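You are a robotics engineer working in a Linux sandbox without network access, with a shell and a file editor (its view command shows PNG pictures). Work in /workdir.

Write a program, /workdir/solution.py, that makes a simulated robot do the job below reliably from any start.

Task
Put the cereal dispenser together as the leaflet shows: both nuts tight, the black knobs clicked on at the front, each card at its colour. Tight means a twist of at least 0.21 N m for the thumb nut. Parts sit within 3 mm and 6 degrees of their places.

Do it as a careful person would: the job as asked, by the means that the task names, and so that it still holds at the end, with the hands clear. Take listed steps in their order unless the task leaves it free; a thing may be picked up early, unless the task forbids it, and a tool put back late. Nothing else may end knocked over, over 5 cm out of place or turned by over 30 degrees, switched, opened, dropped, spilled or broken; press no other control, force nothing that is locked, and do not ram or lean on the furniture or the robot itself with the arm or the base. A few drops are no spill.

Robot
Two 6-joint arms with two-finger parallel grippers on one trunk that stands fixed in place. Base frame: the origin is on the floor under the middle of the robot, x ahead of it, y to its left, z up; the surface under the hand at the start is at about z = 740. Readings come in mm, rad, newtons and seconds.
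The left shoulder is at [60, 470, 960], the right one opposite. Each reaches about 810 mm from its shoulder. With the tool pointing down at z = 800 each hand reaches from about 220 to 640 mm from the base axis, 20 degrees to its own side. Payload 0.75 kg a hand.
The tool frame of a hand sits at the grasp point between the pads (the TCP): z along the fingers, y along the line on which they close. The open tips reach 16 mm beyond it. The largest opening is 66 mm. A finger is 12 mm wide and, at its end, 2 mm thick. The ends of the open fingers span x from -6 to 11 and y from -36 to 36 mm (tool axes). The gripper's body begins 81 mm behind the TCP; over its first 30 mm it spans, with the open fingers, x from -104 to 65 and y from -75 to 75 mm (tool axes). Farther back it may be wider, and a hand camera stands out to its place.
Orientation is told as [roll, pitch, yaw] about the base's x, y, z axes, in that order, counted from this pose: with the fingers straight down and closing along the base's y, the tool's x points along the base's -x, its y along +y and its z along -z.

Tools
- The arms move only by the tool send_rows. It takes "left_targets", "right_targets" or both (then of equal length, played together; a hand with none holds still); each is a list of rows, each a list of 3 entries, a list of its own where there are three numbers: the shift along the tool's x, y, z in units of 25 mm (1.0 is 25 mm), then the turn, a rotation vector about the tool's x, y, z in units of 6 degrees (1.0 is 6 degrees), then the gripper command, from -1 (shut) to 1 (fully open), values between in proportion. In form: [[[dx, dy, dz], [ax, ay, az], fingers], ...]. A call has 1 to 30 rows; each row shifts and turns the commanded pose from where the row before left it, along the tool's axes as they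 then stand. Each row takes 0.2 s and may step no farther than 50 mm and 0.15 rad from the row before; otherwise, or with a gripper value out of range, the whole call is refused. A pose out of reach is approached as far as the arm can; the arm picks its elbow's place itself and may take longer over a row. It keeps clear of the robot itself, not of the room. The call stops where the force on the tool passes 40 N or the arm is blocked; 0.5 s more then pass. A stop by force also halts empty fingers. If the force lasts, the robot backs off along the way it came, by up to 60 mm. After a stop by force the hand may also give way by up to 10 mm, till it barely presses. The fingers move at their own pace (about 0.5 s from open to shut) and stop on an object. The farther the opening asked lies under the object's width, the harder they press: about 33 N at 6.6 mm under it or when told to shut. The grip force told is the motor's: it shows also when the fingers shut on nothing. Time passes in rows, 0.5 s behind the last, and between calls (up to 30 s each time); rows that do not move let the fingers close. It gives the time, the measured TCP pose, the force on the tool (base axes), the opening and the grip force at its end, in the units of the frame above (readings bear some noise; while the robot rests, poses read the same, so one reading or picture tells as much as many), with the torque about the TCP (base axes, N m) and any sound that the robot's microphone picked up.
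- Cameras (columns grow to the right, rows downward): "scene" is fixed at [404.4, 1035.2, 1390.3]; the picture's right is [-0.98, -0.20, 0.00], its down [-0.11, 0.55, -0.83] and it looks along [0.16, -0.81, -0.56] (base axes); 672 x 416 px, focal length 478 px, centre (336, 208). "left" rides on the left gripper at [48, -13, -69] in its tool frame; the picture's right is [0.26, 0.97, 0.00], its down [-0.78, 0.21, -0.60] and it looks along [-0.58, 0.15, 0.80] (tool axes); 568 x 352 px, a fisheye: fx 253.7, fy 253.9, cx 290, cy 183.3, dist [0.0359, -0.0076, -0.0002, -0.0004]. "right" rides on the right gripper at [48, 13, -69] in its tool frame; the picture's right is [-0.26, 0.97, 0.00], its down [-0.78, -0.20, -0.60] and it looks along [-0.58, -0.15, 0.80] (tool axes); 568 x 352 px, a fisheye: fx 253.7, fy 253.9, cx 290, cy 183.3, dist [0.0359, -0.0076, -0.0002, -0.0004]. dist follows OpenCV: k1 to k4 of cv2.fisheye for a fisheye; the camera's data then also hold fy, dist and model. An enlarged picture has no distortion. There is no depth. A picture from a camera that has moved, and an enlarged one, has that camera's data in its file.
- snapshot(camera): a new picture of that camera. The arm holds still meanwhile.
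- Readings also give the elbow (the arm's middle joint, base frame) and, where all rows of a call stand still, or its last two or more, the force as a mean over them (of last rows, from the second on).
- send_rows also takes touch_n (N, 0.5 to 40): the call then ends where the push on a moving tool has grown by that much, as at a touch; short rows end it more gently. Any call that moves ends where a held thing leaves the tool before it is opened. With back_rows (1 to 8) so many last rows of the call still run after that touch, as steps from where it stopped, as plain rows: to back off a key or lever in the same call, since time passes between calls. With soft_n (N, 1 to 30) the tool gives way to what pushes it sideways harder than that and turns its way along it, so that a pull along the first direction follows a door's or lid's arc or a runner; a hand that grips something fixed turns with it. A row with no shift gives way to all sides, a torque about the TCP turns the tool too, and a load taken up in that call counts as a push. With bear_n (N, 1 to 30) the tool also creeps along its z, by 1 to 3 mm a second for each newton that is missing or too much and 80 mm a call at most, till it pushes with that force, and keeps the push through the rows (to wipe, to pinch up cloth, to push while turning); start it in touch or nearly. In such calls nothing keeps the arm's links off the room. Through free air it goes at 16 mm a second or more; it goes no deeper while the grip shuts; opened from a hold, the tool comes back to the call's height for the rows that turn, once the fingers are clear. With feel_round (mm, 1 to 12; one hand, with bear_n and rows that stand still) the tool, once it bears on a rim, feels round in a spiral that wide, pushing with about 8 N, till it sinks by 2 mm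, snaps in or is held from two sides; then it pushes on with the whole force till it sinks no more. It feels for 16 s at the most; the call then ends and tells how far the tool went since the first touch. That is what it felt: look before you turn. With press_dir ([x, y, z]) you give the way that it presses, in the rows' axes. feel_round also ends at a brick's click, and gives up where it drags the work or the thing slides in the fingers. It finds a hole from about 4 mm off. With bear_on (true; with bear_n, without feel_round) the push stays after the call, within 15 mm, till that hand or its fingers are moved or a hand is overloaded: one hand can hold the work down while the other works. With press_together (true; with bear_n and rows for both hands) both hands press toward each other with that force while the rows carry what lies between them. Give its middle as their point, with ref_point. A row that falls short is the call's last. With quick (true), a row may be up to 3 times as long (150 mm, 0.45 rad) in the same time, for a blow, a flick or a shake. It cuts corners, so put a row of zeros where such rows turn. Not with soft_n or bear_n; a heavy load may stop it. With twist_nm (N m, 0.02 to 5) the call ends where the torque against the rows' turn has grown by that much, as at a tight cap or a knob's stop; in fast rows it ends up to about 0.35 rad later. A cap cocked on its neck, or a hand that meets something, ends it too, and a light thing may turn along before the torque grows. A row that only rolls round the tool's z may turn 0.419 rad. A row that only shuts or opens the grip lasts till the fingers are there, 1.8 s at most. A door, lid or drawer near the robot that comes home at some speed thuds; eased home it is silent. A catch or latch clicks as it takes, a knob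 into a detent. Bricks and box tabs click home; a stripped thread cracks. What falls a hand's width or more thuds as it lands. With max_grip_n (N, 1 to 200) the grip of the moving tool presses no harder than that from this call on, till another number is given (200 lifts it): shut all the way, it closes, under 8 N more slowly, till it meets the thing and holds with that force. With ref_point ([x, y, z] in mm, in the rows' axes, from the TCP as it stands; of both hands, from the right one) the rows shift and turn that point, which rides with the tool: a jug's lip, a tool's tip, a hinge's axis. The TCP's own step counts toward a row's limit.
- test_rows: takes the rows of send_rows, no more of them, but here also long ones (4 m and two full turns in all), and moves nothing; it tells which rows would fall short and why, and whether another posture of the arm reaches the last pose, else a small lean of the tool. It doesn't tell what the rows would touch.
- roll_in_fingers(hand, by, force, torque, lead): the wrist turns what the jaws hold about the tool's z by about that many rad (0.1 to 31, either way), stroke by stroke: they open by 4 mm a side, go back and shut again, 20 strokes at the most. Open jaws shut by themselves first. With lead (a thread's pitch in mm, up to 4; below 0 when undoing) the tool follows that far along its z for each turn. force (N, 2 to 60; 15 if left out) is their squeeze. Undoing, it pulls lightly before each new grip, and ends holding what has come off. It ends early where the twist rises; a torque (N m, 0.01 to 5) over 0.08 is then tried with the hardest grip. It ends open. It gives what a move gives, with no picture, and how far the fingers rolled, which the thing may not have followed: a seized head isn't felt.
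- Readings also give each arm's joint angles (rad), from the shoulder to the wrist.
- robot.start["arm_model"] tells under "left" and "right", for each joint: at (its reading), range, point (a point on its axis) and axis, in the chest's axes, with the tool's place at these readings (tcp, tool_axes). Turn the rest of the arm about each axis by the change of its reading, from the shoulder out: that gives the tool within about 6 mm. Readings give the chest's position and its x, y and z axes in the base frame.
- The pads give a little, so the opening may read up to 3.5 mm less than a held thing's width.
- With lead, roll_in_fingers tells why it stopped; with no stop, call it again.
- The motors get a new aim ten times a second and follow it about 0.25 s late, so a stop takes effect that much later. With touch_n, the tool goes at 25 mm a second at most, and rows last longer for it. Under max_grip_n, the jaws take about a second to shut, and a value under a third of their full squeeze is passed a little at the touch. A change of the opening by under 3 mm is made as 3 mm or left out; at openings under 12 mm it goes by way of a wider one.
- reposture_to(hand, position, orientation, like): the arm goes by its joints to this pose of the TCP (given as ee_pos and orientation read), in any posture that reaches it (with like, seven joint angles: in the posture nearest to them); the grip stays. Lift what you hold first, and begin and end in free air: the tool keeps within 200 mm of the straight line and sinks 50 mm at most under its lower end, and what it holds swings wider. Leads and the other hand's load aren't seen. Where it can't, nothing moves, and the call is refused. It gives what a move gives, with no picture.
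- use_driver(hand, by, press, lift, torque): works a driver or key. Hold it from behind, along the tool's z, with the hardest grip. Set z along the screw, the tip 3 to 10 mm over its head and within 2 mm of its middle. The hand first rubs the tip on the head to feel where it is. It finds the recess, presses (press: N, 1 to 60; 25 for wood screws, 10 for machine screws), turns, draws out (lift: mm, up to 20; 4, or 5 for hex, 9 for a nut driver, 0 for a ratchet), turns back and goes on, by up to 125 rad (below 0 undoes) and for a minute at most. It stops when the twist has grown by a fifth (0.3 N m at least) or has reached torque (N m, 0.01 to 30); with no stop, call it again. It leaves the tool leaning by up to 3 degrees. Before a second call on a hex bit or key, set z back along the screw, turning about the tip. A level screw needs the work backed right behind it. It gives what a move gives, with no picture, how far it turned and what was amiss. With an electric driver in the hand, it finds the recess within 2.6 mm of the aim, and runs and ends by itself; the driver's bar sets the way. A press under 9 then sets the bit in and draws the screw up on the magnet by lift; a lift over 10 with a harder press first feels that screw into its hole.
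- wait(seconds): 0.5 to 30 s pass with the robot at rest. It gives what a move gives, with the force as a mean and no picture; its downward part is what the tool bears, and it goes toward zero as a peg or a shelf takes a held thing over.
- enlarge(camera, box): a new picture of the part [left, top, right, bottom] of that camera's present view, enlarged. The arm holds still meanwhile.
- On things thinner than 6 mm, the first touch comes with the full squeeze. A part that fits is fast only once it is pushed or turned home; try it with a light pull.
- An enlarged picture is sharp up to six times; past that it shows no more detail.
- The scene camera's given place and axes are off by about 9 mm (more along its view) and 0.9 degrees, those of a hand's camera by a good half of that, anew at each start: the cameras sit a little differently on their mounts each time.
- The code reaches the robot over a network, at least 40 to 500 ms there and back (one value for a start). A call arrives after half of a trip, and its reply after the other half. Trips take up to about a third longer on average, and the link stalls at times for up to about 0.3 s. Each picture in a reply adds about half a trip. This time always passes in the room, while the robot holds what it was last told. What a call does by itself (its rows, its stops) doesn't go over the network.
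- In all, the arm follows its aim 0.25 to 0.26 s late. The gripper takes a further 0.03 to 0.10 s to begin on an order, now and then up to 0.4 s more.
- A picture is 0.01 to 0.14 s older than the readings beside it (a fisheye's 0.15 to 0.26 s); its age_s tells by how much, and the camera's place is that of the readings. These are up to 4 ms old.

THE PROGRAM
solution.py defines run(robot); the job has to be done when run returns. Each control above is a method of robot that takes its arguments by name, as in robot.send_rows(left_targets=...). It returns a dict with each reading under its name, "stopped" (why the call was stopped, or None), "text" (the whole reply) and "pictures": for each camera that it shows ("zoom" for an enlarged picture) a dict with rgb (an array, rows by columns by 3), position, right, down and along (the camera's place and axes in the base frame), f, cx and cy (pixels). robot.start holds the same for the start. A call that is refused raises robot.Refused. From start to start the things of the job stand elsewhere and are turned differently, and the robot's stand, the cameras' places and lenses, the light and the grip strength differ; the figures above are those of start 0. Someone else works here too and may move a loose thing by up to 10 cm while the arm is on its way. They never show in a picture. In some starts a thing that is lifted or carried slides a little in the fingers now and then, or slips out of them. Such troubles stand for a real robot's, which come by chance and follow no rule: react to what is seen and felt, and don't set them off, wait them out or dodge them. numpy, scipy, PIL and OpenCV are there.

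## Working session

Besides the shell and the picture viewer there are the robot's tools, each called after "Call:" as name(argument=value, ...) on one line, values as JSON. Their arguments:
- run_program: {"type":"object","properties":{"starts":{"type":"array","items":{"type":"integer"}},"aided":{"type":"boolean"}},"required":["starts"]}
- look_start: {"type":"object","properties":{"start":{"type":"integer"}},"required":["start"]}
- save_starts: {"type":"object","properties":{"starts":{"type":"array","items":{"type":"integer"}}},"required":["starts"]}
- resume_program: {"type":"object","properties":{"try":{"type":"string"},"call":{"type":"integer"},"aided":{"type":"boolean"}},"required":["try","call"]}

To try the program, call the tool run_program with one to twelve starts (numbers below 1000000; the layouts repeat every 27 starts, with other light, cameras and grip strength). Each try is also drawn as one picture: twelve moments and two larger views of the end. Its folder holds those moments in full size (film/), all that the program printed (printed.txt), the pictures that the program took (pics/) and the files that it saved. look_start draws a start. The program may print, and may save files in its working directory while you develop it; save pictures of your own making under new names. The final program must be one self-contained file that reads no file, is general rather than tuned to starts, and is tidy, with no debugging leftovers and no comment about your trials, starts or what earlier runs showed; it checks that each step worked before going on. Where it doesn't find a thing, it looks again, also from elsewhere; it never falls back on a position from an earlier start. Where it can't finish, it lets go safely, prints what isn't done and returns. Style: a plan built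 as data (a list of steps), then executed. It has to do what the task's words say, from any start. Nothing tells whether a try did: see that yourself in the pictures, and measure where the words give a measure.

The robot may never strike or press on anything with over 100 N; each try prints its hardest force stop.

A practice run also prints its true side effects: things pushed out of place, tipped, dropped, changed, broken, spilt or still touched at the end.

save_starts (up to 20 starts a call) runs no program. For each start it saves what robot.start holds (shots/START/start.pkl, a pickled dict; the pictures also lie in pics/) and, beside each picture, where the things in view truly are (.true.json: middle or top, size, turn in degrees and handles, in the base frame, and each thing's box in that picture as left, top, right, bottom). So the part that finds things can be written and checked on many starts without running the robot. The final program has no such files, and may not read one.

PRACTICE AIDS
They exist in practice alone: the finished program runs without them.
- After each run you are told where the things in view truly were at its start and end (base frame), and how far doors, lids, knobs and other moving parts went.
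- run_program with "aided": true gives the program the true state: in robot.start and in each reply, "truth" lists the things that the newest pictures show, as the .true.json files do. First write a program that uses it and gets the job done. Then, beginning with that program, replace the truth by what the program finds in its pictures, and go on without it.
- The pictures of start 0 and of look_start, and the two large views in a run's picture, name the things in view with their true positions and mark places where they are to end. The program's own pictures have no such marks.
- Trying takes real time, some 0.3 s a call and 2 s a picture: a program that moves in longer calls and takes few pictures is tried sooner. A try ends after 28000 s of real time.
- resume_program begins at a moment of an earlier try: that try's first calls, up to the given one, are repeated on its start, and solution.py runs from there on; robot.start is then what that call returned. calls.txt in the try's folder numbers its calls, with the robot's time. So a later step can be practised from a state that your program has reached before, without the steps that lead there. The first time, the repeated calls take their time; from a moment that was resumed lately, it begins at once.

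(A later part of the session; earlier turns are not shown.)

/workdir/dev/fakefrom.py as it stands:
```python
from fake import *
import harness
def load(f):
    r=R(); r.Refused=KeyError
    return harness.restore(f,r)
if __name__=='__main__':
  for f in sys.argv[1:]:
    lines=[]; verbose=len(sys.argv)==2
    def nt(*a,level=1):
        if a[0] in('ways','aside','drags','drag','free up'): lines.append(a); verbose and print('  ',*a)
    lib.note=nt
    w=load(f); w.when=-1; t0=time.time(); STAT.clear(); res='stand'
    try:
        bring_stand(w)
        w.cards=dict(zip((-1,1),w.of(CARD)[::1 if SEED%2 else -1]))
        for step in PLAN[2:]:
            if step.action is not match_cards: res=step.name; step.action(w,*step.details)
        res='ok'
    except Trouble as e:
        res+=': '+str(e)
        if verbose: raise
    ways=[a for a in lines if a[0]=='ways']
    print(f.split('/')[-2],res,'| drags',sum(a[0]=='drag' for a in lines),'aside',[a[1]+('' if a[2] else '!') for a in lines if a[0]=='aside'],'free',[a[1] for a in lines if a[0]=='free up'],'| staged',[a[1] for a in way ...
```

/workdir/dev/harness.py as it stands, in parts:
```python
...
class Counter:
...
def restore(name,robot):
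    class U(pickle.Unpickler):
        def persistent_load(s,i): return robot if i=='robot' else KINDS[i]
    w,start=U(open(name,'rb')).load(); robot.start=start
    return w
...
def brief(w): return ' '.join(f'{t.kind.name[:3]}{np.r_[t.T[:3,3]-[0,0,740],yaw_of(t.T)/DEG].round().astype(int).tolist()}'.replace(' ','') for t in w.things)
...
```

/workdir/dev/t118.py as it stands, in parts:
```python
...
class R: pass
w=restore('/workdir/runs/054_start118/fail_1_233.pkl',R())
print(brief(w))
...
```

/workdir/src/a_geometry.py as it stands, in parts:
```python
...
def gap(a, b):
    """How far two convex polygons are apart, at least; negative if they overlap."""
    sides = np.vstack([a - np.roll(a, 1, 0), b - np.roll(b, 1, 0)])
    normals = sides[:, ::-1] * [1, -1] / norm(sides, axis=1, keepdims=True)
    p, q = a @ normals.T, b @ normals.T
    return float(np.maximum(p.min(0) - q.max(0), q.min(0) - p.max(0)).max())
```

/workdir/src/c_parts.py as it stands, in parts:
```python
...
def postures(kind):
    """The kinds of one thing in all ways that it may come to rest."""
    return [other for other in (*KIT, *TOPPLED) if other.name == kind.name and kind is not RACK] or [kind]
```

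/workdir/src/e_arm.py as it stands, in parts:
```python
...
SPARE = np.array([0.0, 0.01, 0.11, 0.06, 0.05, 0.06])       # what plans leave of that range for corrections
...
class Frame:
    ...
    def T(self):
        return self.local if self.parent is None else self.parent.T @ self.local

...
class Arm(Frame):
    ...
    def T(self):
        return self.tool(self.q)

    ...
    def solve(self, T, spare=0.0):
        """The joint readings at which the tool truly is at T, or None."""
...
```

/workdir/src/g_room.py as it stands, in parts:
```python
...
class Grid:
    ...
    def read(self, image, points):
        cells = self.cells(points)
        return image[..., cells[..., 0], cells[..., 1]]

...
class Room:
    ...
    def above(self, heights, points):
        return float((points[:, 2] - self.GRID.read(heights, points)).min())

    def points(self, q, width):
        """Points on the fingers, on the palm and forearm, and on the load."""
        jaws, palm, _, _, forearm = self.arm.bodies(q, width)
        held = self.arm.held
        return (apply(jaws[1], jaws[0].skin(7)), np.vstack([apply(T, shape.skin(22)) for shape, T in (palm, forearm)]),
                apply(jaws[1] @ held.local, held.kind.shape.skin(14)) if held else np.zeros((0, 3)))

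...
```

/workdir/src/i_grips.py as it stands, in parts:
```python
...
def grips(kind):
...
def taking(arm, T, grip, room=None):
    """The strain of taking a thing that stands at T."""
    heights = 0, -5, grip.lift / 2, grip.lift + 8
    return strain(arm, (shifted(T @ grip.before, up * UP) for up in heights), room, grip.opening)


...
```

```bash
cd /workdir && python3 - <<'E'
import re,glob
rows=[]
for f in sorted(glob.glob('runs/054_*/log.txt')):
    L=open(f).read().split('\n')
    for i,l in enumerate(L):
        if 'found again' in l and ' posture' in L[i-1]:
            nxt=next((m for m in L[i+1:] if 'SAY' in m or 'gripped' in m),'')
            see=next((m for m in L[i+1:i+12] if '. see '+l.split('found again ')[1].split()[0] in m),'')
            k=l.split('found again ')[1]
            opts=re.findall(r'(\d):(\d+)/([\d.]+)@\[\s*(-?\d+)\s+(-?\d+)\s+(-?\d+)',L[i-1])
            rows.append((k.split()[0],f[-11:-8],l.split()[0][1:],k[:40],' '.join(f'{o[0]}:{o[1]}/{o[2]}z{o[5]}' for o in opts[:2]),re.sub(r'.*all (\S+ \S+).*',r'\1',see),nxt.split('] ',1)[-1][-34:]))
for r in sorted(rows): print(*r[1:],sep=' | ')
E
```

```text
Traceback (most recent call last):
  File "<stdin>", line 8, in <module>
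  File "<stdin>", line 8, in <genexpr>
IndexError: list index out of range
```

```bash
cd /workdir && cat > dev/finds.py <<'E'
import re,glob,sys
rows=[]
for f in sorted(glob.glob(f'/workdir/runs/{sys.argv[1]}_*/log.txt')):
    L=open(f).read().split('\n')
    for i,l in enumerate(L):
        if '] found again' in l and ' posture' in L[i-1]:
            nxt=next((m for m in L[i+1:] if 'SAY' in m or 'gripped' in m),'')
            k=l.split('found again ')[1]
            see=next((m for m in L[i+1:i+12] if '. see '+k.split()[0] in m),'')
            opts=re.findall(r'(\d):(\d+)/([\d.]+)@\[\s*(-?\d+)\s+(-?\d+)\s+(-?\d+)',L[i-1])
            rows.append((k.split()[0],f[-11:-8],l.split()[0][1:],re.sub(r'\.? +',' ',k)[:34],' '.join(f'{o[0]}:{o[1]}/{o[2]}z{o[5]}' for o in opts[:2]),re.sub(r'.*all (\S+ \S+).*',r'\1',see),'ok' if 'gripped' in nxt else nxt[-18:]))
for r in sorted(rows): print(*r[1:],sep='|')
E
python3 dev/finds.py 054
```

```text
109|485|bridge 0 [419 211 0.] -149 lean 0|0:200/0.13z20 0:200/0.13z20||ge is out of reach
110|585|chute 0 [ 540 -123 0.] -90 lean 0|0:250/0.53z0 0:250/0.53z0|0.74 0.68|ok
110|646|chute 0 [565 -36 0.] 93 lean 0|0:210/0.50z0 0:210/0.50z0|0.67 0.58|ok
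113|555|chute 1 [237 146 -0.] -11 lean 0|1:240/0.59z0 2:210/0.52z0||to right the chute
116|582|chute 2 [482 316 0.] 23 lean 0|2:210/0.54z0 1:180/0.34z0|0.80 0.79|ok
116|603|chute 0 [494 330 0.] -119 lean 0|0:290/0.56z0 0:290/0.56z0|0.71 0.70|ok
116|666|chute 1 [ 601 -120 0.] 77 lean 0|1:340/0.59z0 2:270/0.47z0|0.68 0.59|ok
116|687|chute 1 [ 373 -429 -0.] 0 lean 0|1:380/0.54z1 2:160/0.14z0|0.65 0.54|ok
116|713|chute 0 [ 374 -417 -0.] -30 lean 0|0:410/0.60z0 0:410/0.60z0|0.67 0.62|ok
119|656|chute 2 [ 418 -437 8.] -9 lean 18|2:180/0.18z9 2:170/0.20z6|0.46 0.36|ok
110|1140|hopper 1 [476 280 -0.] -72 lean 0|1:200/0.23z0 0:70/0.08z0|0.34 0.33|ok
110|1166|hopper 0 [516 266 0.] 150 lean 0|0:360/0.38z0 0:350/0.38z0|0.42 0.40|ok
110|1248|hopper 0 [ 580 -223 0.] -122 lean |0:330/0.36z0 0:330/0.37z0|0.41 0.37|ok
111|945|hopper 0 [453 369 15.] 76 lean 3|1:160/0.12z19 0:120/0.14z16|0.06 0.04|as not found again
112|1139|hopper 1 [253 255 -0.] 84 lean 0|1:130/0.09z0 1:130/0.14z-1|0.18 0.09|per has been moved
112|1148|hopper 0 [242 238 0.] 83 lean 0|0:150/0.14z0 0:150/0.14z0|0.11 0.07|per has been moved
112|1174|hopper 0 [242 238 0.] -6 lean 0|0:140/0.14z0 0:140/0.13z0|0.12 0.11|per has been moved
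112|1200|hopper 0 [242 238 0.] -6 lean 0|0:140/0.14z0 0:140/0.14z0|0.18 0.09|ok
112|1237|hopper 0 [242 238 0.] 84 lean 0|0:140/0.14z0 0:140/0.14z0||per has been moved
114|1015|hopper 0 [ 456 -272 -0.] 0 lean 0|0:360/0.34z0 0:360/0.34z0|0.44 0.43|ok
114|1085|hopper 0 [453 -47 24.] -86 lean 6|0:120/0.15z24 0:120/0.14z24||er is out of reach
114|990|hopper 1 [ 479 -225 0.] -125 lean |1:300/0.29z0 1:100/0.09z1|0.40 0.38|ok
115|1225|hopper 1 [ 354 -181 0.] 171 lean 0|1:270/0.24z1 0:100/0.10z20|0.24 0.21|ok
115|1233|hopper 1 [ 353 -181 0.] 172 lean 0|1:270/0.25z1 0:110/0.10z0|0.43 0.19|ok
115|1252|hopper 0 [ 358 -213 -0.] -179 lean|0:330/0.29z0 0:330/0.28z0|0.35 0.32|ok
115|1315|hopper 0 [583 133 0.] 178 lean 0|0:200/0.34z0 0:200/0.34z0|0.45 0.38|ok
116|1086|hopper 0 [468 216 0.] -91 lean 0|0:250/0.31z0 0:250/0.31z0|0.45 0.41|ok
116|1174|hopper 0 [656 78 0.] -145 lean 0|0:230/0.25z-1 0:230/0.25z0|0.47 0.32|ok
117|1303|hopper 1 [531 418 8.] 158 lean 6|1:180/0.15z10 1:170/0.08z18|0.19 0.10|per has been moved
117|1329|hopper 1 [521 432 14.] 69 lean 1|1:100/0.19z14 1:70/0.05z5|0.10 0.06|per has been moved
117|1366|hopper 1 [530 444 4.] 70 lean 9|1:110/0.10z18 1:100/0.04z11||per has been moved
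110|1008|knob 1 [462 156 0.] -106 lean 0|1:230/0.37z1 1:130/0.09z16|0.61 0.57|ok
110|1030|knob 1 [384 208 0.] -92 lean 0|1:270/0.42z1 1:260/0.42z1|0.61 0.53|ok
110|1056|knob 0 [372 195 0.] 0 lean 0|0:230/0.41z0 2:150/0.29z-1|0.57 0.55|ok
110|854|knob 2 [ 601 -475 0.] 0 lean 0|2:280/0.44z2 0:210/0.30z1|0.61 0.56|ok
110|882|knob 1 [ 513 -487 0.] 30 lean 0|1:330/0.46z0 1:330/0.45z0|0.57 0.54|ok
110|910|knob 0 [ 540 -488 0.] 0 lean 0|0:280/0.40z0 2:210/0.33z0|0.55 0.50|ok
111|714|knob 1 [ 451 -423 0.] 51 lean 0|1:330/0.57z0 1:240/0.42z1|0.51 0.46|ok
111|742|knob 0 [ 469 -404 0.] 0 lean 0|0:330/0.45z1 2:230/0.33z0|0.51 0.50|ok
111|843|knob 1 [406 117 11.] 87 lean 1|1:150/0.23z12 1:120/0.22z15|| to right the knob
112|1019|knob 1 [ 440 -498 -0.] -15 lean 0|1:350/0.48z1 1:350/0.48z1|0.56 0.47|ok
112|1048|knob 0 [ 446 -487 0.] 0 lean 0|0:310/0.41z1 2:210/0.30z0|0.50 0.49|ok
112|894|knob 0 [442 369 0.] 0 lean 0|0:240/0.42z0 2:170/0.33z0|0.53 0.48|ok
112|993|knob 1 [ 529 -515 0.] 94 lean 0|1:320/0.41z0 1:320/0.43z10|0.53 0.44|ok
114|762|knob 2 [455 208 0.] 0 lean 0|2:310/0.43z1 0:220/0.28z1|0.49 0.49|ok
114|791|knob 1 [408 230 0.] -60 lean 0|1:360/0.45z0 0:120/0.15z1|0.56 0.54|ok
114|818|knob 0 [410 231 0.] 0 lean 0|0:350/0.43z0 2:220/0.30z-1|0.48 0.48|ok
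114|901|knob 0 [ 516 -409 0.] 0 lean 0|0:340/0.43z1 2:220/0.31z0|0.47 0.47|ok
115|1003|knob 1 [ 452 -725 -0.] -178 lean 0|1:210/0.24z0 1:210/0.23z0|0.19 0.07|ok
115|1051|knob 1 [ 371 -317 12.] -126 lean 1|1:170/0.20z15 1:140/0.20z15|0.21 0.14|nob has been moved
115|1093|knob 1 [421 -66 10.] 87 lean 8|1:170/0.21z10 1:160/0.26z8||nob has been moved
115|1144|knob 0 [279 21 0.] 0 lean 0|0:240/0.42z1 2:150/0.27z1|0.56 0.53|ok
115|913|knob 1 [ 346 -359 13.] 145 lean 7|1:190/0.17z13 1:180/0.23z13|0.22 0.15|nob has been moved
115|992|knob 1 [ 451 -724 -0.] -178 lean 0|1:210/0.23z1 1:180/0.23z0|0.23 0.20|nob has been moved
116|1003|knob 0 [ 409 -226 0.] 0 lean 0|0:320/0.44z0 2:210/0.31z0|0.57 0.54|ok
116|841|knob 0 [459 204 0.] 0 lean 0|0:220/0.39z1 2:140/0.28z0|0.59 0.55|ok
116|949|knob 1 [ 464 -178 0.] -81 lean 0|1:340/0.49z0 0:110/0.15z0|0.59 0.56|ok
116|975|knob 1 [ 420 -213 0.] -89 lean 0|1:330/0.44z1 0:120/0.15z0|0.65 0.64|ok
117|1024|knob 1 [377 135 16.] 178 lean 4|1:150/0.23z15 1:140/0.20z15|0.16 0.05|nob has been moved
117|1057|knob 1 [375 136 16.] 177 lean 7|1:120/0.21z16 1:110/0.20z19|0.21 0.11|ok
117|1094|knob 1 [409 130 11.] 88 lean 2|1:130/0.21z12 1:130/0.20z21|0.52 0.49|nob has been moved
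117|1128|knob 1 [ 439 -273 0.] -173 lean 0|1:370/0.48z1 1:370/0.48z0|0.61 0.55|ok
117|1151|knob 1 [ 431 -262 -0.] -120 lean 0|1:330/0.42z0 1:330/0.42z0|0.60 0.47|ok
117|1175|knob 0 [ 444 -272 0.] 0 lean 0|0:340/0.44z0 2:210/0.30z0|0.55 0.51|ok
117|947|knob 1 [250 218 0.] -90 lean 0|1:240/0.23z0 1:190/0.06z0||ok
117|997|knob 1 [226 298 0.] 1 lean 0|1:180/0.13z0 1:150/0.10z0|0.46 0.13|nob has been moved
108|576|nut 0 [400 -89 22.] 0 lean 3|0:240/0.45z16 2:200/0.28z20|0.78 0.74|ut is out of reach
108|607|nut 2 [510 176 0.] 0 lean 0|2:190/0.33z1 0:130/0.29z-2|0.62 0.58|ok
108|633|nut 2 [420 219 0.] 0 lean 0|2:200/0.33z0 0:180/0.39z1|0.60 0.57|ok
108|661|nut 1 [442 511 0.] -165 lean 0|1:230/0.33z1 1:230/0.32z1|0.65 0.54|ok
108|687|nut 0 [491 532 0.] 0 lean 0|0:180/0.40z1 2:120/0.20z1|0.76 0.72|ok
110|422|nut 0 [ 368 -205 0.] 0 lean 0|0:210/0.36z0 2:170/0.22z0|0.46 0.40|ok
110|526|nut 0 [287 167 11.] 0 lean 1|1:210/0.15z19 0:210/0.40z13|0.65 0.46|ok
111|418|nut 0 [ 307 -257 0.] 0 lean 0|0:210/0.34z0 0:200/0.34z0|0.61 0.58|ok
111|486|nut 1 [370 126 -0.] 177 lean 0|1:140/0.28z-1 1:130/0.25z-1||s to right the nut
112|500|nut 0 [293 151 0.] 0 lean 0|0:140/0.29z0 2:120/0.19z2|0.72 0.71|ok
112|523|nut 2 [342 128 0.] 0 lean 0|2:210/0.36z1 0:160/0.34z5|0.65 0.60|ok
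112|545|nut 0 [308 153 0.] 0 lean 0|0:150/0.32z0 2:130/0.20z1|0.72 0.69|ok
112|632|nut 2 [ 376 -176 8.] 0 lean 19|2:250/0.31z8 2:230/0.28z8|0.37 0.35|ok
112|659|nut 2 [ 385 -176 13.] 0 lean 2|2:240/0.32z7 2:240/0.32z7|0.43 0.39|nut has been moved
112|671|nut 0 [ 385 -176 9.] 0 lean 1|0:300/0.49z7 2:280/0.34z7|0.59 0.55|ok
112|714|nut 2 [ 369 -303 9.] 0 lean 1|2:300/0.41z9 2:260/0.36z1|0.52 0.38|ok
113|465|nut 0 [ 274 -261 0.] 0 lean 0|0:200/0.33z-1 2:180/0.22z1||ut is out of reach
113|493|nut 0 [262 108 0.] 0 lean 0|0:170/0.35z0 2:120/0.20z2|0.69 0.66|ok
114|406|nut 0 [ 394 -180 0.] 0 lean 0|0:220/0.34z0 2:180/0.22z1|0.64 0.56|ok
114|494|nut 1 [289 163 18.] 166 lean 1|1:160/0.21z18 1:160/0.19z18||s to right the nut
115|436|nut 1 [389 201 0.] 123 lean 0|1:230/0.40z0 1:220/0.40z0|0.68 0.62|ok
115|457|nut 1 [457 264 0.] 104 lean 0|1:220/0.35z1 1:220/0.34z1|0.56 0.47|ok
115|482|nut 0 [456 266 0.] 0 lean 0|0:160/0.34z1 2:120/0.19z2|0.69 0.67|ok
115|511|nut 2 [437 265 0.] 0 lean 0|2:220/0.36z1 0:150/0.32z-2|0.41 0.36|ok
115|536|nut 1 [493 314 0.] 15 lean 0|1:250/0.38z0 2:90/0.15z1|0.56 0.54|ok
115|560|nut 0 [491 316 0.] 0 lean 0|0:180/0.39z1 2:120/0.19z1|0.77 0.73|ok
115|614|nut 0 [256 -57 0.] 0 lean 0|0:210/0.34z0 0:210/0.34z0|0.66 0.63|ok
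115|635|nut 0 [256 -56 0.] 0 lean 0|0:220/0.37z0 1:200/0.21z12|0.67 0.63|ok
116|453|nut 0 [ 319 -209 0.] 0 lean 0|0:200/0.33z0 2:160/0.21z1|0.63 0.62|ok
116|517|nut 0 [322 84 0.] 0 lean 0|0:150/0.32z-1 2:120/0.20z2|0.60 0.57|ok
117|433|nut 2 [348 134 0.] 0 lean 0|2:170/0.30z0 2:170/0.29z0|0.71 0.62|ok
117|457|nut 1 [491 293 0.] -165 lean 0|1:220/0.35z-1 2:80/0.13z0|0.49 0.40|ok
117|482|nut 0 [505 279 0.] 0 lean 0|0:160/0.33z0 2:120/0.20z1|0.75 0.72|ok
117|549|nut 2 [ 368 -441 0.] 0 lean 0|2:260/0.33z0 0:200/0.32z-2|0.47 0.27|ok
117|578|nut 1 [ 401 -491 0.] -15 lean 0|1:290/0.40z0 1:180/0.26z-1|0.59 0.44|ok
117|603|nut 1 [ 397 -464 0.] -30 lean 0|1:280/0.39z0 2:120/0.16z0|0.53 0.41|ok
117|627|nut 2 [ 393 -496 0.] 0 lean 0|2:270/0.34z0 0:180/0.31z-2|0.45 0.38|ok
117|656|nut 1 [ 395 -491 0.] -15 lean 0|1:290/0.39z0 1:190/0.27z0|0.55 0.42|ok
117|684|nut 0 [ 457 -393 0.] 0 lean 0|0:220/0.37z0 2:170/0.22z2|0.77 0.73|ok
119|433|nut 2 [ 291 -278 0.] 0 lean 0|2:270/0.32z0 0:190/0.29z-2|0.51 0.46|ok
119|463|nut 1 [ 401 -224 0.] 60 lean 0|1:290/0.37z0 1:290/0.37z0|0.48 0.47|ok
119|493|nut 0 [ 409 -209 0.] 0 lean 0|0:230/0.37z0 2:180/0.22z2|0.46 0.43|ok
119|576|nut 1 [396 134 17.] -88 lean 2|1:140/0.20z17 1:140/0.20z15|0.46 0.33|nut has been moved
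119|617|nut 1 [425 -83 13.] 91 lean 19|1:250/0.23z14 1:190/0.07z17||nut has been moved
```

```bash
cd /workdir/dev && ls ../runs/054_*/fail_* && cat > t113.py <<'E'
from harness import *
import collections
class R: pass
for f in sys.argv[1:]:
    w=restore(glob.glob('/workdir/runs/054_start'+f+'*')[0],R())
    print(f,brief(w))
    t=[t for t in w.things if getattr(t,'dropped',0) and not t.done][0]
    print(t.kind.name,postures(t.kind).index(t.kind),t.T[:3,3].round(),'near',[(n.kind.name,round(gap(n.footprint,t.footprint))) for n in w.things if n is not t and gap(n.footprint,t.footprint)<100])
    for arm in w.arms:
        room=Room(w,arm,[t],(),True); c=collections.Counter()
        for g in grips(t.kind):
            if taking(arm,t.T,g) is None: c['reach']+=1; continue
            q=arm.solve(t.T@g.before,SPARE); fi,re_,_=room.points(q,g.opening)
            c['fingers' if room.above(room.tight,fi)<.5 else 'rest' if room.above(room.loose,re_)<4 else 'ok',g.tilt]+=1
        print(arm.side,dict(c))
E
python3 t113.py 113/fail_7 113/fail_11
```

```text
../runs/054_start108/fail_13_920.pkl
../runs/054_start108/fail_7_580.pkl
../runs/054_start109/fail_6_489.pkl
../runs/054_start111/fail_16_847.pkl
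../runs/054_start111/fail_17_1027.pkl
../runs/054_start111/fail_8_490.pkl
../runs/054_start112/fail_17_1237.pkl
../runs/054_start112/fail_8_725.pkl
../runs/054_start113/fail_11_559.pkl
../runs/054_start113/fail_7_469.pkl
../runs/054_start114/fail_18_1089.pkl
../runs/054_start114/fail_8_498.pkl
../runs/054_start115/fail_15_1099.pkl
../runs/054_start115/fail_19_1467.pkl
../runs/054_start117/fail_15_1094.pkl
../runs/054_start117/fail_17_1372.pkl
../runs/054_start118/fail_1_233.pkl
../runs/054_start119/fail_11_754.pkl
../runs/054_start119/fail_8_623.pkl
113/fail_7 bri[437,1,105,93] sta[417,1,0,-87] lid[373,328,0,30] chu[289,242,0,-150] rac[440,-417,0,-106] lid[598,-387,0,35] chu[328,-309,0,107] whe[541,243,0,-134] whe[331,-237,0,-90] pan[437,1,7,92] lea[629,340,0,-93] hop[546,-230,0,66] hop[516,375,0,120] kno[430,-223,0,0] kno[362,542,0,46] nut[274,-261,0,-1] nut[261,111,0,0] car[360,56,8,-87] car[366,-60,8,-87]
nut 0 [ 274. -261.  740.] near [('chute', 21), ('wheel', 4)]
left {'reach': 96}
right {('fingers', 0): 23, ('rest', 20): 2, ('rest', 40): 2, 'reach': 28, ('fingers', 20): 16, ('fingers', 40): 14, ('fingers', 55): 11}
113/fail_11 bri[437,1,105,93] sta[417,0,0,-87] lid[373,328,0,30] chu[237,146,0,-11] rac[440,-417,0,-106] lid[599,-387,0,35] chu[328,-309,0,107] whe[541,243,0,-134] whe[331,-237,0,-90] pan[437,1,7,92] lea[629,340,0,-93] hop[546,-230,0,66] hop[516,375,0,120] kno[430,-223,0,0] kno[362,542,0,46] nut[431,126,125,2] car[361,56,8,-87] car[366,-60,8,-87]
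chute 1 [237. 146. 740.] near [('stand', 79)]
left {('fingers', 0): 2, ('fingers', 20): 2, ('fingers', 30): 2, ('fingers', 40): 2, ('fingers', 50): 2, ('fingers', 60): 2, ('fingers', -20): 2, ('fingers', -30): 2, ('fingers', -40): 2, ('fingers', -50): 2}
right {'reach': 14, ('fingers', 20): 1, ('fingers', 30): 1, ('fingers', 40): 1, ('fingers', 60): 1, ('fingers', -30): 1, ('fingers', -40): 1}
```

```bash
cd /workdir/dev && cat fake.py fakefrom.py | head -90; grep -n "free up" ../runs/054_start113/log.txt; grep -n -A3 "free up nut" ../runs/054_start113/log.txt | head -5 | cut -c1-200
```

```text
from lib import *
import lib,lay,random
NAMES={'cereal stand':STAND,'crumb pan':PAN,'bridge board':BRIDGE,'cereal chute':CHUTE,'paddle wheel':WHEEL,'cereal hopper':HOPPER,'hopper lid':LID,'thumb nut':NUT,'wheel knob':KNOB}
class R: pass
STAT={}; SEED=int(os.environ.get('SEED',0))
def follow(self,path,speed=220.,opening=None,learn=True,**k):
    STAT['t']=STAT.get('t',0)+.2*len(self.paced(np.array([self.q,*path]),speed))+.7; self.q=np.array(path[-1]); self.aim=self.goal=self.q
    if opening is not None and not self.held: self.width=self.opening=opening
def grip(self,o,**k):
    self.opening=o; self.width=o or 20; return self.width
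lib.Arm.follow=follow; lib.Arm.grip=grip
lib.holding=lambda a,g:True
lib.observe=lambda w,things,*a,**k:([1]*len(things),[])
lib.right_way_round=lambda v,k,T,o:T
lib.steady=lambda *a:None
def _in(w,arm,seat,cameras): slide(arm,holding_at(arm.held,seat,0))
lib.peck=lib.slip_on=_in
def _press(w,pushes):
    for a in pushes: a.snaps+=1
    return True
lib.press_together=_press
def _nut(w,arm,nut): slide(arm,round_nut(nut,yaw_of(arm.T@pose(R=DOWN))))
lib.take_hold=_nut
lib.stroke=lambda *a:1.
lib.print=lambda *a:None
lib.World.put0=lib.World.put
_approach=lib.approach
def approach(w,arm,thing,grip):
    STAT['a']=STAT.get('a',0)+1
    if STAT['a']==w.when and thing.parent is None:
        for _ in range(200):
            d=w.rng.uniform(30,100)*rz(w.rng.uniform(0,7))[:2,0]; T=on_table(*(thing.T[:2,3]+d),yaw_of(thing.T)+w.rng.normal()*.3)
            fp=thing.kind.footprint(T)
            if fp[:,0].min()>225 and all(gap(fp,x.footprint)>5 for x in w.things if x is not thing and x.parent is None):
                w.rest(thing,T,1,1); lib.note('free up','MOVED '+thing.kind.name); raise Moved('moved')
    _approach(w,arm,thing,grip)
lib.approach=approach
def do(w,step):
    for k in range(3):
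        try: return step.action(w,*step.details)
        except Moved: pass
def world(s,seed=0):
    rng=np.random.default_rng(seed+s); r=R(); r.Refused=KeyError; r.start=pickle.load(open(f'/workdir/shots/{s}/start.pkl','rb')); w=World(r)
    for a in w.arms:
        a.nudge(rng.normal(size=24)*ARM_DOUBT*.6); a.q=a.solve(parked(a))
    cards=[]; w.rng=rng; w.when=rng.integers(1,22) if SEED else -1
    for t in lay.layout(s):
        c=t['centre']+rng.normal(size=3)*1.2*(SEED>0); T=on_table(c[0],c[1],(t['yaw']+rng.normal()*.7*(SEED>0))*DEG)
        if t['name']=='name card':
            if all(norm(T[:2,3]-P[:2,3])>20 for P in cards): cards.append(T)
            continue
        k=NAMES[t['name']]
        if all(norm(T[:2,3]-x.T[:2,3])>15 for x in w.of(k)): w.rest(Thing(k),T,1,1)
    T=cards[0].copy(); T[:3,3]=(cards[0][:3,3]+cards[-1][:3,3])/2; w.rest(Thing(FULL_RACK),T,1,1)
    for k in KIT:
        while len(w.of(k))<k.count:
            T=on_table(rng.uniform(380,560),rng.uniform(-380,-150),rng.uniform(0,6))
            if all(gap(k.footprint(T),x.footprint)>15 for x in w.things): w.rest(Thing(k),T,1,1)
    x=w.of(PAN)[0].T[0,3]+370; y=w.of(BRIDGE)[0].T[1,3]+340
    while True:
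        T=on_table(x,y,-math.pi/2)
        if all(gap(LEAFLET.footprint(T),t.footprint)>10 for t in w.things): break
        x+=5
    w.rest(Thing(LEAFLET),T,1,1)
    w.table=surely_table(w); unpack_rack(w)
    return w
def draw(w,label=''):
    im=np.full((280,480,3),255,np.uint8); P=lambda p:np.array([240-p[:,1]*.36,280-(p[:,0]-180)*.36]).T.astype(np.int32)
    for t in w.things: cv2.polylines(im,[P(t.footprint)],True,{STAND:(0,0,0),WHEEL:(255,0,0),CHUTE:(0,160,0),HOPPER:(0,128,255)}.get(t.kind,(160,100,0)),1)
    cv2.polylines(im,[P(w.table)],True,(200,200,200))
    cv2.putText(im,label,(5,20),0,.5,(0,0,0)); return im
if __name__=='__main__':
    lines=[]; verbose=len(sys.argv)==2
    def nt(*a,level=1):
        if a[0] in('ways','aside','drags','drag','free up'): lines.append(a); verbose and print('  ',*a)
    lib.note=nt; ims=[]
    for s in (map(int,sys.argv[1:]) if sys.argv[1:] else range(27)):
        w=world(s,100*SEED); lines.clear(); t0=time.time(); STAT.clear(); res='ok'
        try:
            do(w,PLAN[1]); ims.append(draw(w,str(s)))
            w.cards=dict(zip((-1,1),w.of(CARD)[::1 if SEED%2 else -1]))
            for step in PLAN[2:]:
                if step.action is not match_cards: res=step.name; do(w,step)
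            res='ok'
        except Trouble as e:
            res+=': '+str(e)
            if verbose: raise
        ways=[a for a in lines if a[0]=='ways']
        print(s,res,'| drags',sum(a[0]=='drag' for a in lines),'aside',[a[1]+('' if a[2] else '!') for a in lines if a[0]=='aside'],'free',[a[1] for a in lines if a[0]=='free up'],'| staged',[a[1] for a in ways if a[4] and (not a[3] or a[3][0]>=a[4][0]+.5)],'max',max([a[3][0] for a in ways if a[3]],default=0),round(time.time()-t0),'s cpu',round(STAT.get('t',0)),'s',flush=True)
    if ims: tile(ims,'/tmp/a.png',4)
372:[465 789s 890w] free up nut ['wheel']
375:[467 799s 898w] free up nut ['wheel']
378:[469 802s 901w] free up nut ['wheel']
447:[555 950s 1061w] free up chute []
449:[557 955s 1064w] free up chute []
451:[559 958s 1066w] free up chute []
372:[465 789s 890w] free up nut ['wheel']
373-[465 789s 891w] aside wheel (np.float64(1.1), 'left', 0, array([276., -44.]), [], False)
374-[465 789s 891w] SAY first thumb nut on its stud the nut is out of reach
375:[467 799s 898w] free up nut ['wheel']
376-[467 799s 898w] aside wheel (np.float64(1.1), 'left', 0, array([276., -44.]), [], False)
```

```bash
cd /workdir && cat src/f_world.py | sed -n 1,135p
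```

```text
# ------------------------------------------------------------------------------------------------
# What the program believes: one Kalman filter over the arms' errors, the cameras and the things.
# ------------------------------------------------------------------------------------------------

ON_TABLE = np.array([1.0, 1.0, 0.0]), np.array([0.0, 0.0, 1.0])     # how a resting thing can shift and turn


class Thing(Frame):
    seat = grip = None      # where it has been put, and how it is or was held
    missing = done = False
    failed = ()             # the holds on it, as (arm, grip), with which something went wrong
    match = 0.0             # how well it was last seen in the fingers
    turned = 0.0            # how far a nut has been screwed on

    def __init__(self, kind):
        super().__init__()
        self.kind = kind

    @property
    def body(self):
        return self.kind.shape, self.T

    @property
    def middle(self):
        return apply(self.T, self.kind.shape.middle)

    @property
    def footprint(self):
        return self.kind.footprint(self.T)


def doubts(shift, turn):
    return np.r_[np.broadcast_to(shift, 3), np.broadcast_to(turn, 3) * DEG]


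class World:
    surveys = 0         # how many have been begun
    trying = None       # the hold that a hand is about to take, as (thing, arm, grip)

    def __init__(self, robot):
        self.robot = robot
        self.arms = self.left, self.right = Arm(robot, "left"), Arm(robot, "right")
        self.scene = Frame()
        self.mounts = {arm.side: inv(arm.reading) @ View(robot.start["pictures"][arm.side]).told for arm in self.arms}
        self.reset()

    def reset(self):
        """Know nothing but what the robot tells."""
        self.frames, self.P = [], np.zeros((0, 0))
        self.things, self.table = [], None
        self.gauged = dict.fromkeys(self.mounts, False)
        self.put(self.scene, None, View(self.robot.start["pictures"]["scene"]).told, (9, 9, 16), 0.9)
        for arm in self.arms:
            arm.nudge(-arm.errors)
            self.admit(arm, ARM_DOUBT)
            self.put(arm.camera, arm, arm.T @ self.mounts[arm.side], (4.5, 4.5, 9), 0.45)

    def block(self, frame):
        first = sum(f.size for f in self.frames[:self.frames.index(frame)])
        return slice(first, first + frame.size)

    def admit(self, frame, sigmas):
        """Give the frame these standard deviations, unrelated to all else."""
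        if frame not in self.frames:
            self.frames.append(frame)
            self.P = np.pad(self.P, (0, frame.size))
        at = self.block(frame)
        self.P[at], self.P[:, at] = 0, 0
        self.P[at, at] = np.diag(np.square(sigmas))

    def put(self, frame, parent, T, shift, turn):
        """Believe the frame to be at T and to ride with the parent, within mm and degrees in its own axes."""
        frame.parent, frame.local = parent, T if parent is None else inv(parent.T) @ T
        self.admit(frame, doubts(shift, turn))

    def rest(self, thing, T, shift, turn):
        """Believe the thing to stand on the table at T."""
        self.put(thing, None, on_table(T[0, 3], T[1, 3], yaw_of(T)), shift * ON_TABLE[0] + [0, 0, 0.2],
                 turn * ON_TABLE[1] + [0.05, 0.05, 0])
        thing.seat = None
        if thing not in self.things:
            self.things.append(thing)
        return thing

    def lodge(self, thing, T, shift, turn):
        """Believe the thing to lie at T, where it was seen: on the table, or raised by other things."""
        self.rest(thing, T, shift, turn)
        if is_raised(T):
            self.put(thing, None, T, shift, turn)

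    def loosen(self, frame, shift, turn, about=None):
        """Allow that the frame has moved by about so many mm and degrees, in its own axes or in these."""
        at = self.block(frame)
        self.P[at, at] += spread(np.eye(4) if about is None else inv(frame.T) @ about, shift, turn, np.zeros(3))

    def stray(self, arm):
        """The more an arm has moved since the last picture, the less is known of how it strays."""
        moved = np.abs(arm.q - arm.looked_from).max()
        if moved > 0.002:
            kept = 0.85 * math.exp(-moved / 0.5)
            at = slice(self.block(arm).stop - 6, self.block(arm).stop)
            self.P[at] *= kept
            self.P[:, at] *= kept
            self.P[at, at] += np.diag((1 - kept ** 2) * STRAY ** 2)
            arm.nudge(np.r_[np.zeros(18), (kept - 1) * arm.errors[18:]])
            arm.looked_from = arm.q

    def slopes(self, frame, pivot):
        H = np.zeros((6, len(self.P)))
        while frame is not None:
            if frame in self.frames:
                H[:, self.block(frame)] = frame.slopes(pivot)
            frame = frame.parent
        return H

    def doubt(self, frame, other, pivot):
        """The covariance of the frame's pose as seen from the other, and its slopes."""
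        H = self.slopes(frame, pivot) - self.slopes(other, pivot)
        return H @ self.P @ H.T, H

    def learn(self, H, found, floor):
        """Take in a fit, trusting it no more than to the floor's standard deviations."""
        S = H @ self.P @ H.T + np.diag(floor ** 2)
        gain = self.P @ H.T @ np.linalg.inv(np.eye(6) + found.info @ S)
        change = gain @ found.twist
        self.P -= gain @ found.info @ H @ self.P
        self.P = (self.P + self.P.T) / 2
        for frame in self.frames:
            frame.nudge(change[self.block(frame)])

    def of(self, kind):
        return [thing for thing in self.things if thing.kind is kind]

    def riding(self, thing):
        """The things that sit on this one, directly or not."""
```

```bash
cd /workdir && awk -F'[][ ]' '$2>=1252 && $2<=1446' runs/054_start115/log.txt | grep -v "CREEP\|\. see\|sink\|poised" | cut -c1-170 | head -70
```

```text
[1252 2483s 2795w] posture 0:330/0.29@[ 358 -213    0]-179 0:330/0.28@[ 358 -213    0]1 0:330/0.29@[ 358 -213    0]91 0:330/0.28@[ 358 -213    0]-89 1:180/0.11@[ 372 -210
[1252 2483s 2795w] found again hopper 0 [ 358. -213.   -0.] -179 lean 0
[1252 2483s 2796w] ways hopper 537 (1.0, 'right', 20, array([442., -41.])) None
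[1259 2501s 2809w] gripped hopper right tilt 20 width 2.2 of 3 31.0
[1261 2503s 2812w] in hand hopper [-1.7 -0.1  0.2 -0.7 -1.2 -0.2] [0.43]
[1267 2517s 2831w] . farther stand 0.46 0.46 [-1.2  0.1 -0.  -0.  -0.2 -0.2]
[1267 2517s 2831w] in hand hopper [ 0.  -0.2  2.  -0.6  0.4  0.2] [0.61 0.55 0.42]
[1267 2517s 2831w] check fit hopper [ 5.34  0.57 20.98 -0.47 -1.78 -0.72]
[1271 2520s 2837w] . farther stand 0.47 0.47 [-0.  -0.3  0.6  0.  -0.1  0.3]
[1271 2520s 2838w] in hand hopper [-0.6 -0.2  1.9 -0.7 -0.3  0.1] [0.56 0.57 0.48]
[1271 2520s 2838w] check fit hopper [ 0.04  1.2  12.44 -0.08  0.28 -0.15]
[1271 2520s 2838w] . poise 1.07 4.3 [ 6.  0. -0. -9.  0.  6.]
[1272 2523s 2840w] . poise 0.51 3.3 [ 0.  0. -0.  0.  0. -6.]
[1273 2525s 2841w] . poise 1.03 4.0 [ 0.  0. -0.  1. -3.  0.]
[1274 2526s 2843w] . poise 0.46 5.2 [ 0.  0.  0.  1.  0. -1.]
[1275 2527s 2844w] . poise 0.51 5.3 [0. 0. 0. 1. 0. 2.]
[1276 2529s 2845w] . poise 1.06 5.1 [ 0.  0.  0. -3.  0.  3.]
[1277 2530s 2846w] . poise 0.39 5.2 [0. 0. 0. 0. 0. 0.]
[1278 2532s 2848w] lowered [ 0.23  0.04  4.53 -0.3  -0.55 -0.06] [1.6 1.8 4.3]
[1279 2533s 2849w] lowered [ 0.25  0.14  3.57 -0.35 -0.62 -0.07] [-3.7 -3.   0.6]
[1285 2538s 2865w] . farther stand 0.45 0.45 [-0.2 -0.1  0.3  0.  -0.2  0.3]
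[1285 2538s 2866w] in hand hopper [-0.3 -0.2  2.5 -0.1  0.7  0.2] [0.61 0.47 0.45]
[1285 2538s 2866w] check fit hopper [ 0.58  1.3   0.36  0.84 -0.47 -0.37]
[1290 2543s 2874w] . farther stand 0.42 0.42 [-0.4 -0.2  0.2 -0.   0.   0.3]
[1290 2543s 2875w] placed hopper [ 0.26 -0.51  0.67 -0.4  -0.43 -0.03] 0.52
[1290 2543s 2875w] STEP 18 second hopper on its chute
[1290 2543s 2875w] ways hopper 55 (1.9, 'left', 30, array([448.,  75.])) None
[1300 2562s 2890w] gripped hopper left tilt 30 width 2.2 of 3 30.6
[1302 2564s 2893w] in hand hopper [ 0.5 -0.  -0.4 -0.7  0.2  0.2] [0.6]
[1308 2577s 2908w] DROP hopper row 8/16 from [556.  84. 962.] to ([579.0, 135.0, 789.0], -2.0, 0, [740.0, 838.0])
[1308 2577s 2908w] SAY second hopper on its chute dropped
[1315 2592s 2922w] posture 0:200/0.34@[583 134   0]178 0:200/0.34@[584 134   0]-2 0:200/0.35@[584 134   0]-92 0:200/0.33@[584 134   0]88 1:60/0.08@[583 133   0]-15
[1315 2592s 2922w] found again hopper 0 [583. 133.   0.] 178 lean 0
[1315 2592s 2923w] ways hopper 117 (0.8, 'left', 20, array([448.,  75.])) None
[1326 2610s 2938w] gripped hopper left tilt 20 width 2.2 of 3 30.8
[1329 2612s 2942w] in hand hopper [ 1.4  0.1  0.2 -0.2  0.5  0.1] [0.71]
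[1334 2624s 2957w] . farther stand 0.31 0.32 [ 0.2 -0.2 -0.3  0.1 -0.1  0.1]
[1334 2624s 2957w] in hand hopper [ 1.5  0.1  0.5 -0.3  0.3  0. ] [0.6  0.52 0.47]
[1334 2624s 2957w] check fit hopper [ 0.66  1.83 23.13  0.06 -0.34  0.12]
[1338 2627s 2963w] . farther stand 0.35 0.36 [ 0.8  0.2 -0.4  0.1 -0.   0.2]
[1338 2627s 2964w] in hand hopper [ 1.4  0.1 -0.4 -0.9  0.1  0.1] [0.58 0.52 0.45]
[1338 2627s 2964w] check fit hopper [-0.51 -3.11 12.77 -0.58 -0.24  0.12]
[1338 2627s 2964w] . poise 3.4 5.2 [ 0.  0.  0.  8. -8.  0.]
[1339 2630s 2966w] . poise 2.59 4.9 [ 0.  0. -0. -9.  0. -3.]
[1340 2631s 2967w] . poise 0.88 5.1 [ 0.  0.  0. -2.  3.  8.]
[1341 2633s 2968w] . poise 0.92 5.2 [ 4.  0.  0. -6.  0.  7.]
[1342 2634s 2970w] . poise 0.47 5.0 [ 0.  0. -0.  1.  0.  1.]
[1343 2636s 2971w] . poise 0.55 4.9 [ 0.  0.  0.  1.  0. -0.]
[1344 2637s 2972w] . poise 2.32 4.5 [0. 0. 0. 0. 0. 0.]
[1345 2638s 2975w] lowered [ 1.34 -0.18  5.04 -0.52 -1.01  0.21] [ 3.1 -3.4  4.9]
[1346 2640s 2979w] lowered [ 1.32 -0.16  4.88 -0.53 -1.04  0.22] [-0.5  0.8  2.5]
[1347 2641s 2982w] lowered [ 1.55 -0.26  1.72 -0.75 -1.27  0.21] [-5.4  5.8 -0.1]
[1352 2644s 2995w] . farther stand 0.34 0.35 [ 0.6 -0.  -0.3  0.1  0.1  0.2]
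[1352 2644s 2995w] in hand hopper [ 1.9  0.2  0.  -1.   1.6  0.1] [0.61 0.41 0.44]
[1352 2644s 2995w] check fit hopper [ 1.15  0.09  0.65  0.3  -0.78 -0.03]
[1357 2650s 3005w] . farther stand 0.35 0.36 [ 0.1 -0.  -0.   0.1  0.1  0.2]
[1357 2650s 3005w] placed hopper [ 1.16 -0.08  0.71 -0.31 -0.54 -0.24] 0.47
[1357 2650s 3005w] STEP 19 first lid on its hopper
[1357 2650s 3006w] ways lid 160 (1.4, 'right', 30, array([441., -41.])) None
[1367 2670s 3022w] gripped lid right tilt 30 width 22.6 of 23.6 31.0
[1369 2672s 3025w] in hand lid [-1.   0.2 -0.2  0.1 -0.3  0.2] [0.57]
[1371 2682s 3035w] SOUND send_rows 'thud'
[1375 2686s 3039w] DROP lid row 13/34 from [ 519. -192.  991.] to ([519.0, -224.0, 756.0], -61.0, 0, [740.0, 772.0])
[1375 2686s 3039w] SAY first lid on its hopper dropped
[1381 2694s 3046w] . candidates lid 0 0.57/0.78@[ 523. -225.] 0.19/0.31@[ 537. -251.] 0.16/0.23@[ 551. -210.]
[1381 2694s 3047w] found again lid 0 [ 523. -225.    0.] 119 lean 0
[1381 2694s 3047w] ways lid 132 (1.2, 'right', 30, array([441., -41.])) None
[1391 2709s 3060w] gripped lid right tilt 30 width 22.6 of 23.6 30.8
[1394 2711s 3064w] in hand lid [-1.6 -0.2 -0.7 -0.2  0.6 -0.2] [0.67]
[1399 2728s 3084w] . farther stand 0.27 0.26 [ 0.3 -0.5 -0.1  0.1  0.1  0.4]
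```

```bash
cd /workdir && awk -F'[][ ]' '$2>=1399 && $2<=1446' runs/054_start115/log.txt | grep -v "CREEP\|\. poise\|sink\|poised\|farther" | cut -c1-230 | head -50; ls runs/054_start115/v14[0-3]*
```

```text
[1399 2728s 3084w] . see stand all 0.29 0.27 [ 0.7 -0.6 -0.3  0.1 -0.   0.3] right 0.00 0.00/0 [0. 0. 0. 0. 0. 0.] leftZ 0.00 0.00/0 [0. 0. 0. 0. 0. 0.]
[1399 2728s 3084w] . see hopper all 0.17 0.13 [ 0.4  1.  -0.7  0.7 -0.1  0.6] right 0.14 0.06/113 [-0.3 -1.4 -1.  -0.  -0.2  0.2] leftZ 0.19 0.16/544 [ 0.6  0.8 -1.   0.6 -0.1  0.6]
[1399 2728s 3084w] . see lid all 0.62 0.55 [ 0.1 -0.   0.2  0.2 -0.4  0.2] right 0.83 0.75/326 [ 0.   0.1 -0.1 -0.4  0.3  0. ] leftZ 0.53 0.49/416 [ 0.6 -1.3 -0.3  0.1 -0.5  0.1]
[1399 2728s 3085w] in hand lid [-1.6 -0.3 -0.7 -0.1  0.2 -0.5] [0.27 0.22 0.6 ]
[1399 2728s 3085w] check fit lid [-0.73 -0.97 23.8  -0.3   0.05 -0.02]
[1402 2730s 3089w] . see stand all 0.31 0.29 [ 1.  -0.5 -0.8  0.   0.   0.5] right 0.00 0.00/0 [0. 0. 0. 0. 0. 0.] leftZ 0.00 0.00/0 [0. 0. 0. 0. 0. 0.]
[1402 2730s 3089w] . see hopper all 0.17 0.14 [ 0.7  1.2 -1.2  0.6 -0.1  0.5] right 0.12 0.07/95 [ 0.8 -2.3 -0.5 -0.1  0.2 -0. ] leftZ 0.19 0.17/518 [ 0.5  1.5 -0.9  0.6 -0.   0.6]
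[1402 2730s 3089w] . see lid all 0.67 0.62 [ 0.1 -0.  -0.1  0.1  0.  -0. ] right 0.83 0.76/326 [-0.1  0.   0.1 -0.2  0.3 -0.1] leftZ 0.58 0.47/415 [ 0.7 -0.7 -0.6  0.2 -0.3  0. ]
[1402 2730s 3089w] in hand lid [-1.7 -0.3 -0.6 -0.1  0.2 -0.4] [0.29 0.23 0.59]
[1402 2730s 3089w] check fit lid [ 0.19  0.38 13.07  0.03 -0.05 -0.19]
[1409 2741s 3099w] lowered [ 0.46 -0.36  3.74  0.75  0.68  0.13] [-2.8 -3.5  1. ]
[1412 2743s 3103w] . see stand all 0.36 0.32 [ 0.6 -0.3 -0.6  0.1  0.1  0.5] right 0.61 0.44/14 [ 0.2 -0.7 -0.3 -0.1 -0.   0. ] leftZ 0.00 0.00/0 [0. 0. 0. 0. 0. 0.]
[1412 2743s 3103w] . see hopper all 0.26 0.19 [ 0.4  0.9 -1.6  0.8 -0.3  0.5] right 0.25 0.18/155 [ 0.5  0.5  0.4  0.   0.2 -0. ] leftZ 0.29 0.22/348 [-0.3  1.3 -1.1  0.7 -0.1  0.6]
[1412 2743s 3103w] . see lid all 0.56 0.50 [ 0.1 -0.1  0.4  0.   0.  -0.3] right 0.84 0.77/327 [-0.1  0.1 -0.2 -0.2  0.2  0. ] leftZ 0.62 0.50/415 [ 0.7 -0.5  0.3  0.1 -0.1 -0. ]
[1412 2743s 3103w] in hand lid [-1.8 -0.3 -0.7 -0.1  0.3 -0.4] [0.32 0.31 0.61]
[1412 2743s 3103w] check fit lid [-1.21  0.48 -3.13  0.12  0.71 -0.77]
[1416 2747s 3110w] . see stand all 0.30 0.29 [ 0.6 -1.7 -0.2  0.1  0.  -0.3] right 0.00 0.00/0 [0. 0. 0. 0. 0. 0.] leftZ 0.00 0.00/0 [0. 0. 0. 0. 0. 0.]
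[1416 2747s 3110w] . see hopper all 0.36 0.25 [-0.2 -0.5 -0.6  0.3  0.3  0.1] right 0.23 0.23/11 [ 0.1 -0.   0.   0.   0.  -0. ] leftZ 0.36 0.25/352 [-0.3 -0.3 -0.5  0.3  0.2  0.1]
[1416 2747s 3110w] . see lid all 0.09 0.03 [ 0.7 -0.1  3.  -1.1 -1.7  1. ] right 0.11 0.06/298 [ 0.4 -2.3  0.6  0.1 -1.4  0.2] leftZ 0.10 0.03/491 [ 2.9  1.6  2.5 -1.3 -1.   0.7]
[1416 2747s 3110w] placed lid [-0. -0.  0. -0.  0.  0.] 0.04
[1420 2751s 3115w] . see stand all 0.37 0.33 [ 0.5 -1.5  0.2 -0.   0.  -0.4] right 0.00 0.00/0 [0. 0. 0. 0. 0. 0.] sceneZ 0.61 0.55/166 [ 0.7 -0.8 -0.  -0.   0.  -0.1] leftZ 0.67 0.49/55 [-0.1 -0.  -0.  -0.   0.  -0. ]
[1420 2751s 3115w] . see hopper all 0.21 0.17 [-0.1  0.4 -1.2 -0.3 -0.3  0. ] right 0.26 0.21/154 [-0.6 -0.3 -0.9 -0.2  0.   0. ] sceneZ 0.36 0.29/120 [ 0.1  0.4 -0.   0.  -0.   0.1] leftZ 0.38 0.26/343 [-0.2  0.7 -0.7  0.1  0.1  
[1420 2751s 3115w] . see lid all 0.16 0.10 [  2.5   6.9 -10.7  -1.6   1.2  -1.8] right 0.22 0.04/261 [-1.9  2.3 -7.1 -1.4  2.3 -1. ] sceneZ 0.29 0.22/254 [ -9.3 -16.5  -1.5   0.1  -3.3   1.1] leftZ 0.29 0.12/340 [17.7  8.5 -9.2 -0
[1420 2751s 3115w] placed lid [-0. -0.  0. -0. -0.  0.] 0.12
[1423 2751s 3118w] . see stand all 0.39 0.35 [-0.2  0.1  0.7  0.   0.  -0.1] right 0.00 0.00/0 [0. 0. 0. 0. 0. 0.] sceneZ 0.65 0.61/166 [ 0.2 -0.7 -0.  -0.   0.  -0.1] leftZ 0.65 0.44/54 [ 0.3  0.1  0.  -0.  -0.   0.1]
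[1423 2751s 3118w] . see hopper all 0.35 0.30 [ 0.1  0.5 -0.5 -0.   0.   0.3] right 0.28 0.22/189 [-0.   0.5 -0.3 -0.1  0.   0.1] sceneZ 0.38 0.34/121 [ 0.1  0.1 -0.  -0.  -0.   0.1] leftZ 0.38 0.26/345 [-0.   0.3 -0.4  0.1  0.1  
[1423 2751s 3118w] . see lid all 0.16 0.10 [  3.1   6.1 -11.   -1.7   1.   -1.6] right 0.24 0.06/261 [-1.9  4.5 -6.7 -2.   2.4 -2. ] sceneZ 0.27 0.22/256 [ -9.3 -16.4  -1.5   0.2  -3.2   0.9] leftZ 0.31 0.16/314 [14.4 10.  -7.8 -0
[1423 2751s 3119w] placed lid [-0. -0.  0.  0.  0. -0.] 0.14
[1426 2759s 3123w] . candidates lid 0 0.14/0.27@[539.  64.] 0.13/0.21@[ 399. -175.]
[1429 2764s 3129w] . candidates lid 0 0.16/0.54@[ 297. -210.] 0.16/0.19@[541.  64.] 0.16/0.17@[ 301. -109.]
[1429 2764s 3129w] found again lid 0 [ 297. -210.    0.] 88 lean 0
[1429 2764s 3129w] SAY first lid on its hopper the lid doesn't sit in its place
[1431 2768s 3132w] ways lid 139 (1.5, 'right', 30, array([442., -41.])) None
[1436 2775s 3140w] . see lid all 0.33 0.12 [-0.6  0.5  0.1 -0.   0.1 -0.1] right 0.26 0.04/297 [-3.7  0.9  0.2  0.   0.1 -0.3] sceneZ 0.62 0.60/300 [-0.3  0.2 -0.  -0.   0.  -0.1]
[1439 2782s 3146w] . candidates lid 0 0.35/0.50@[ 298. -211.] 0.21/0.38@[ 259. -210.] 0.20/0.36@[ 258. -310.]
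[1439 2782s 3146w] found again lid 0 [ 298. -205.    0.] 88 lean 0
[1445 2797s 3156w] SAY first lid on its hopper the fingers didn't get down round the lid
runs/054_start115/v1402_stand.jpg
runs/054_start115/v1412_stand.jpg
runs/054_start115/v1416_stand.jpg
runs/054_start115/v1420_stand.jpg
runs/054_start115/v1423_stand.jpg
runs/054_start115/v1429_found.jpg
runs/054_start115/v1436_lid.jpg
runs/054_start115/v1439_found.jpg
```

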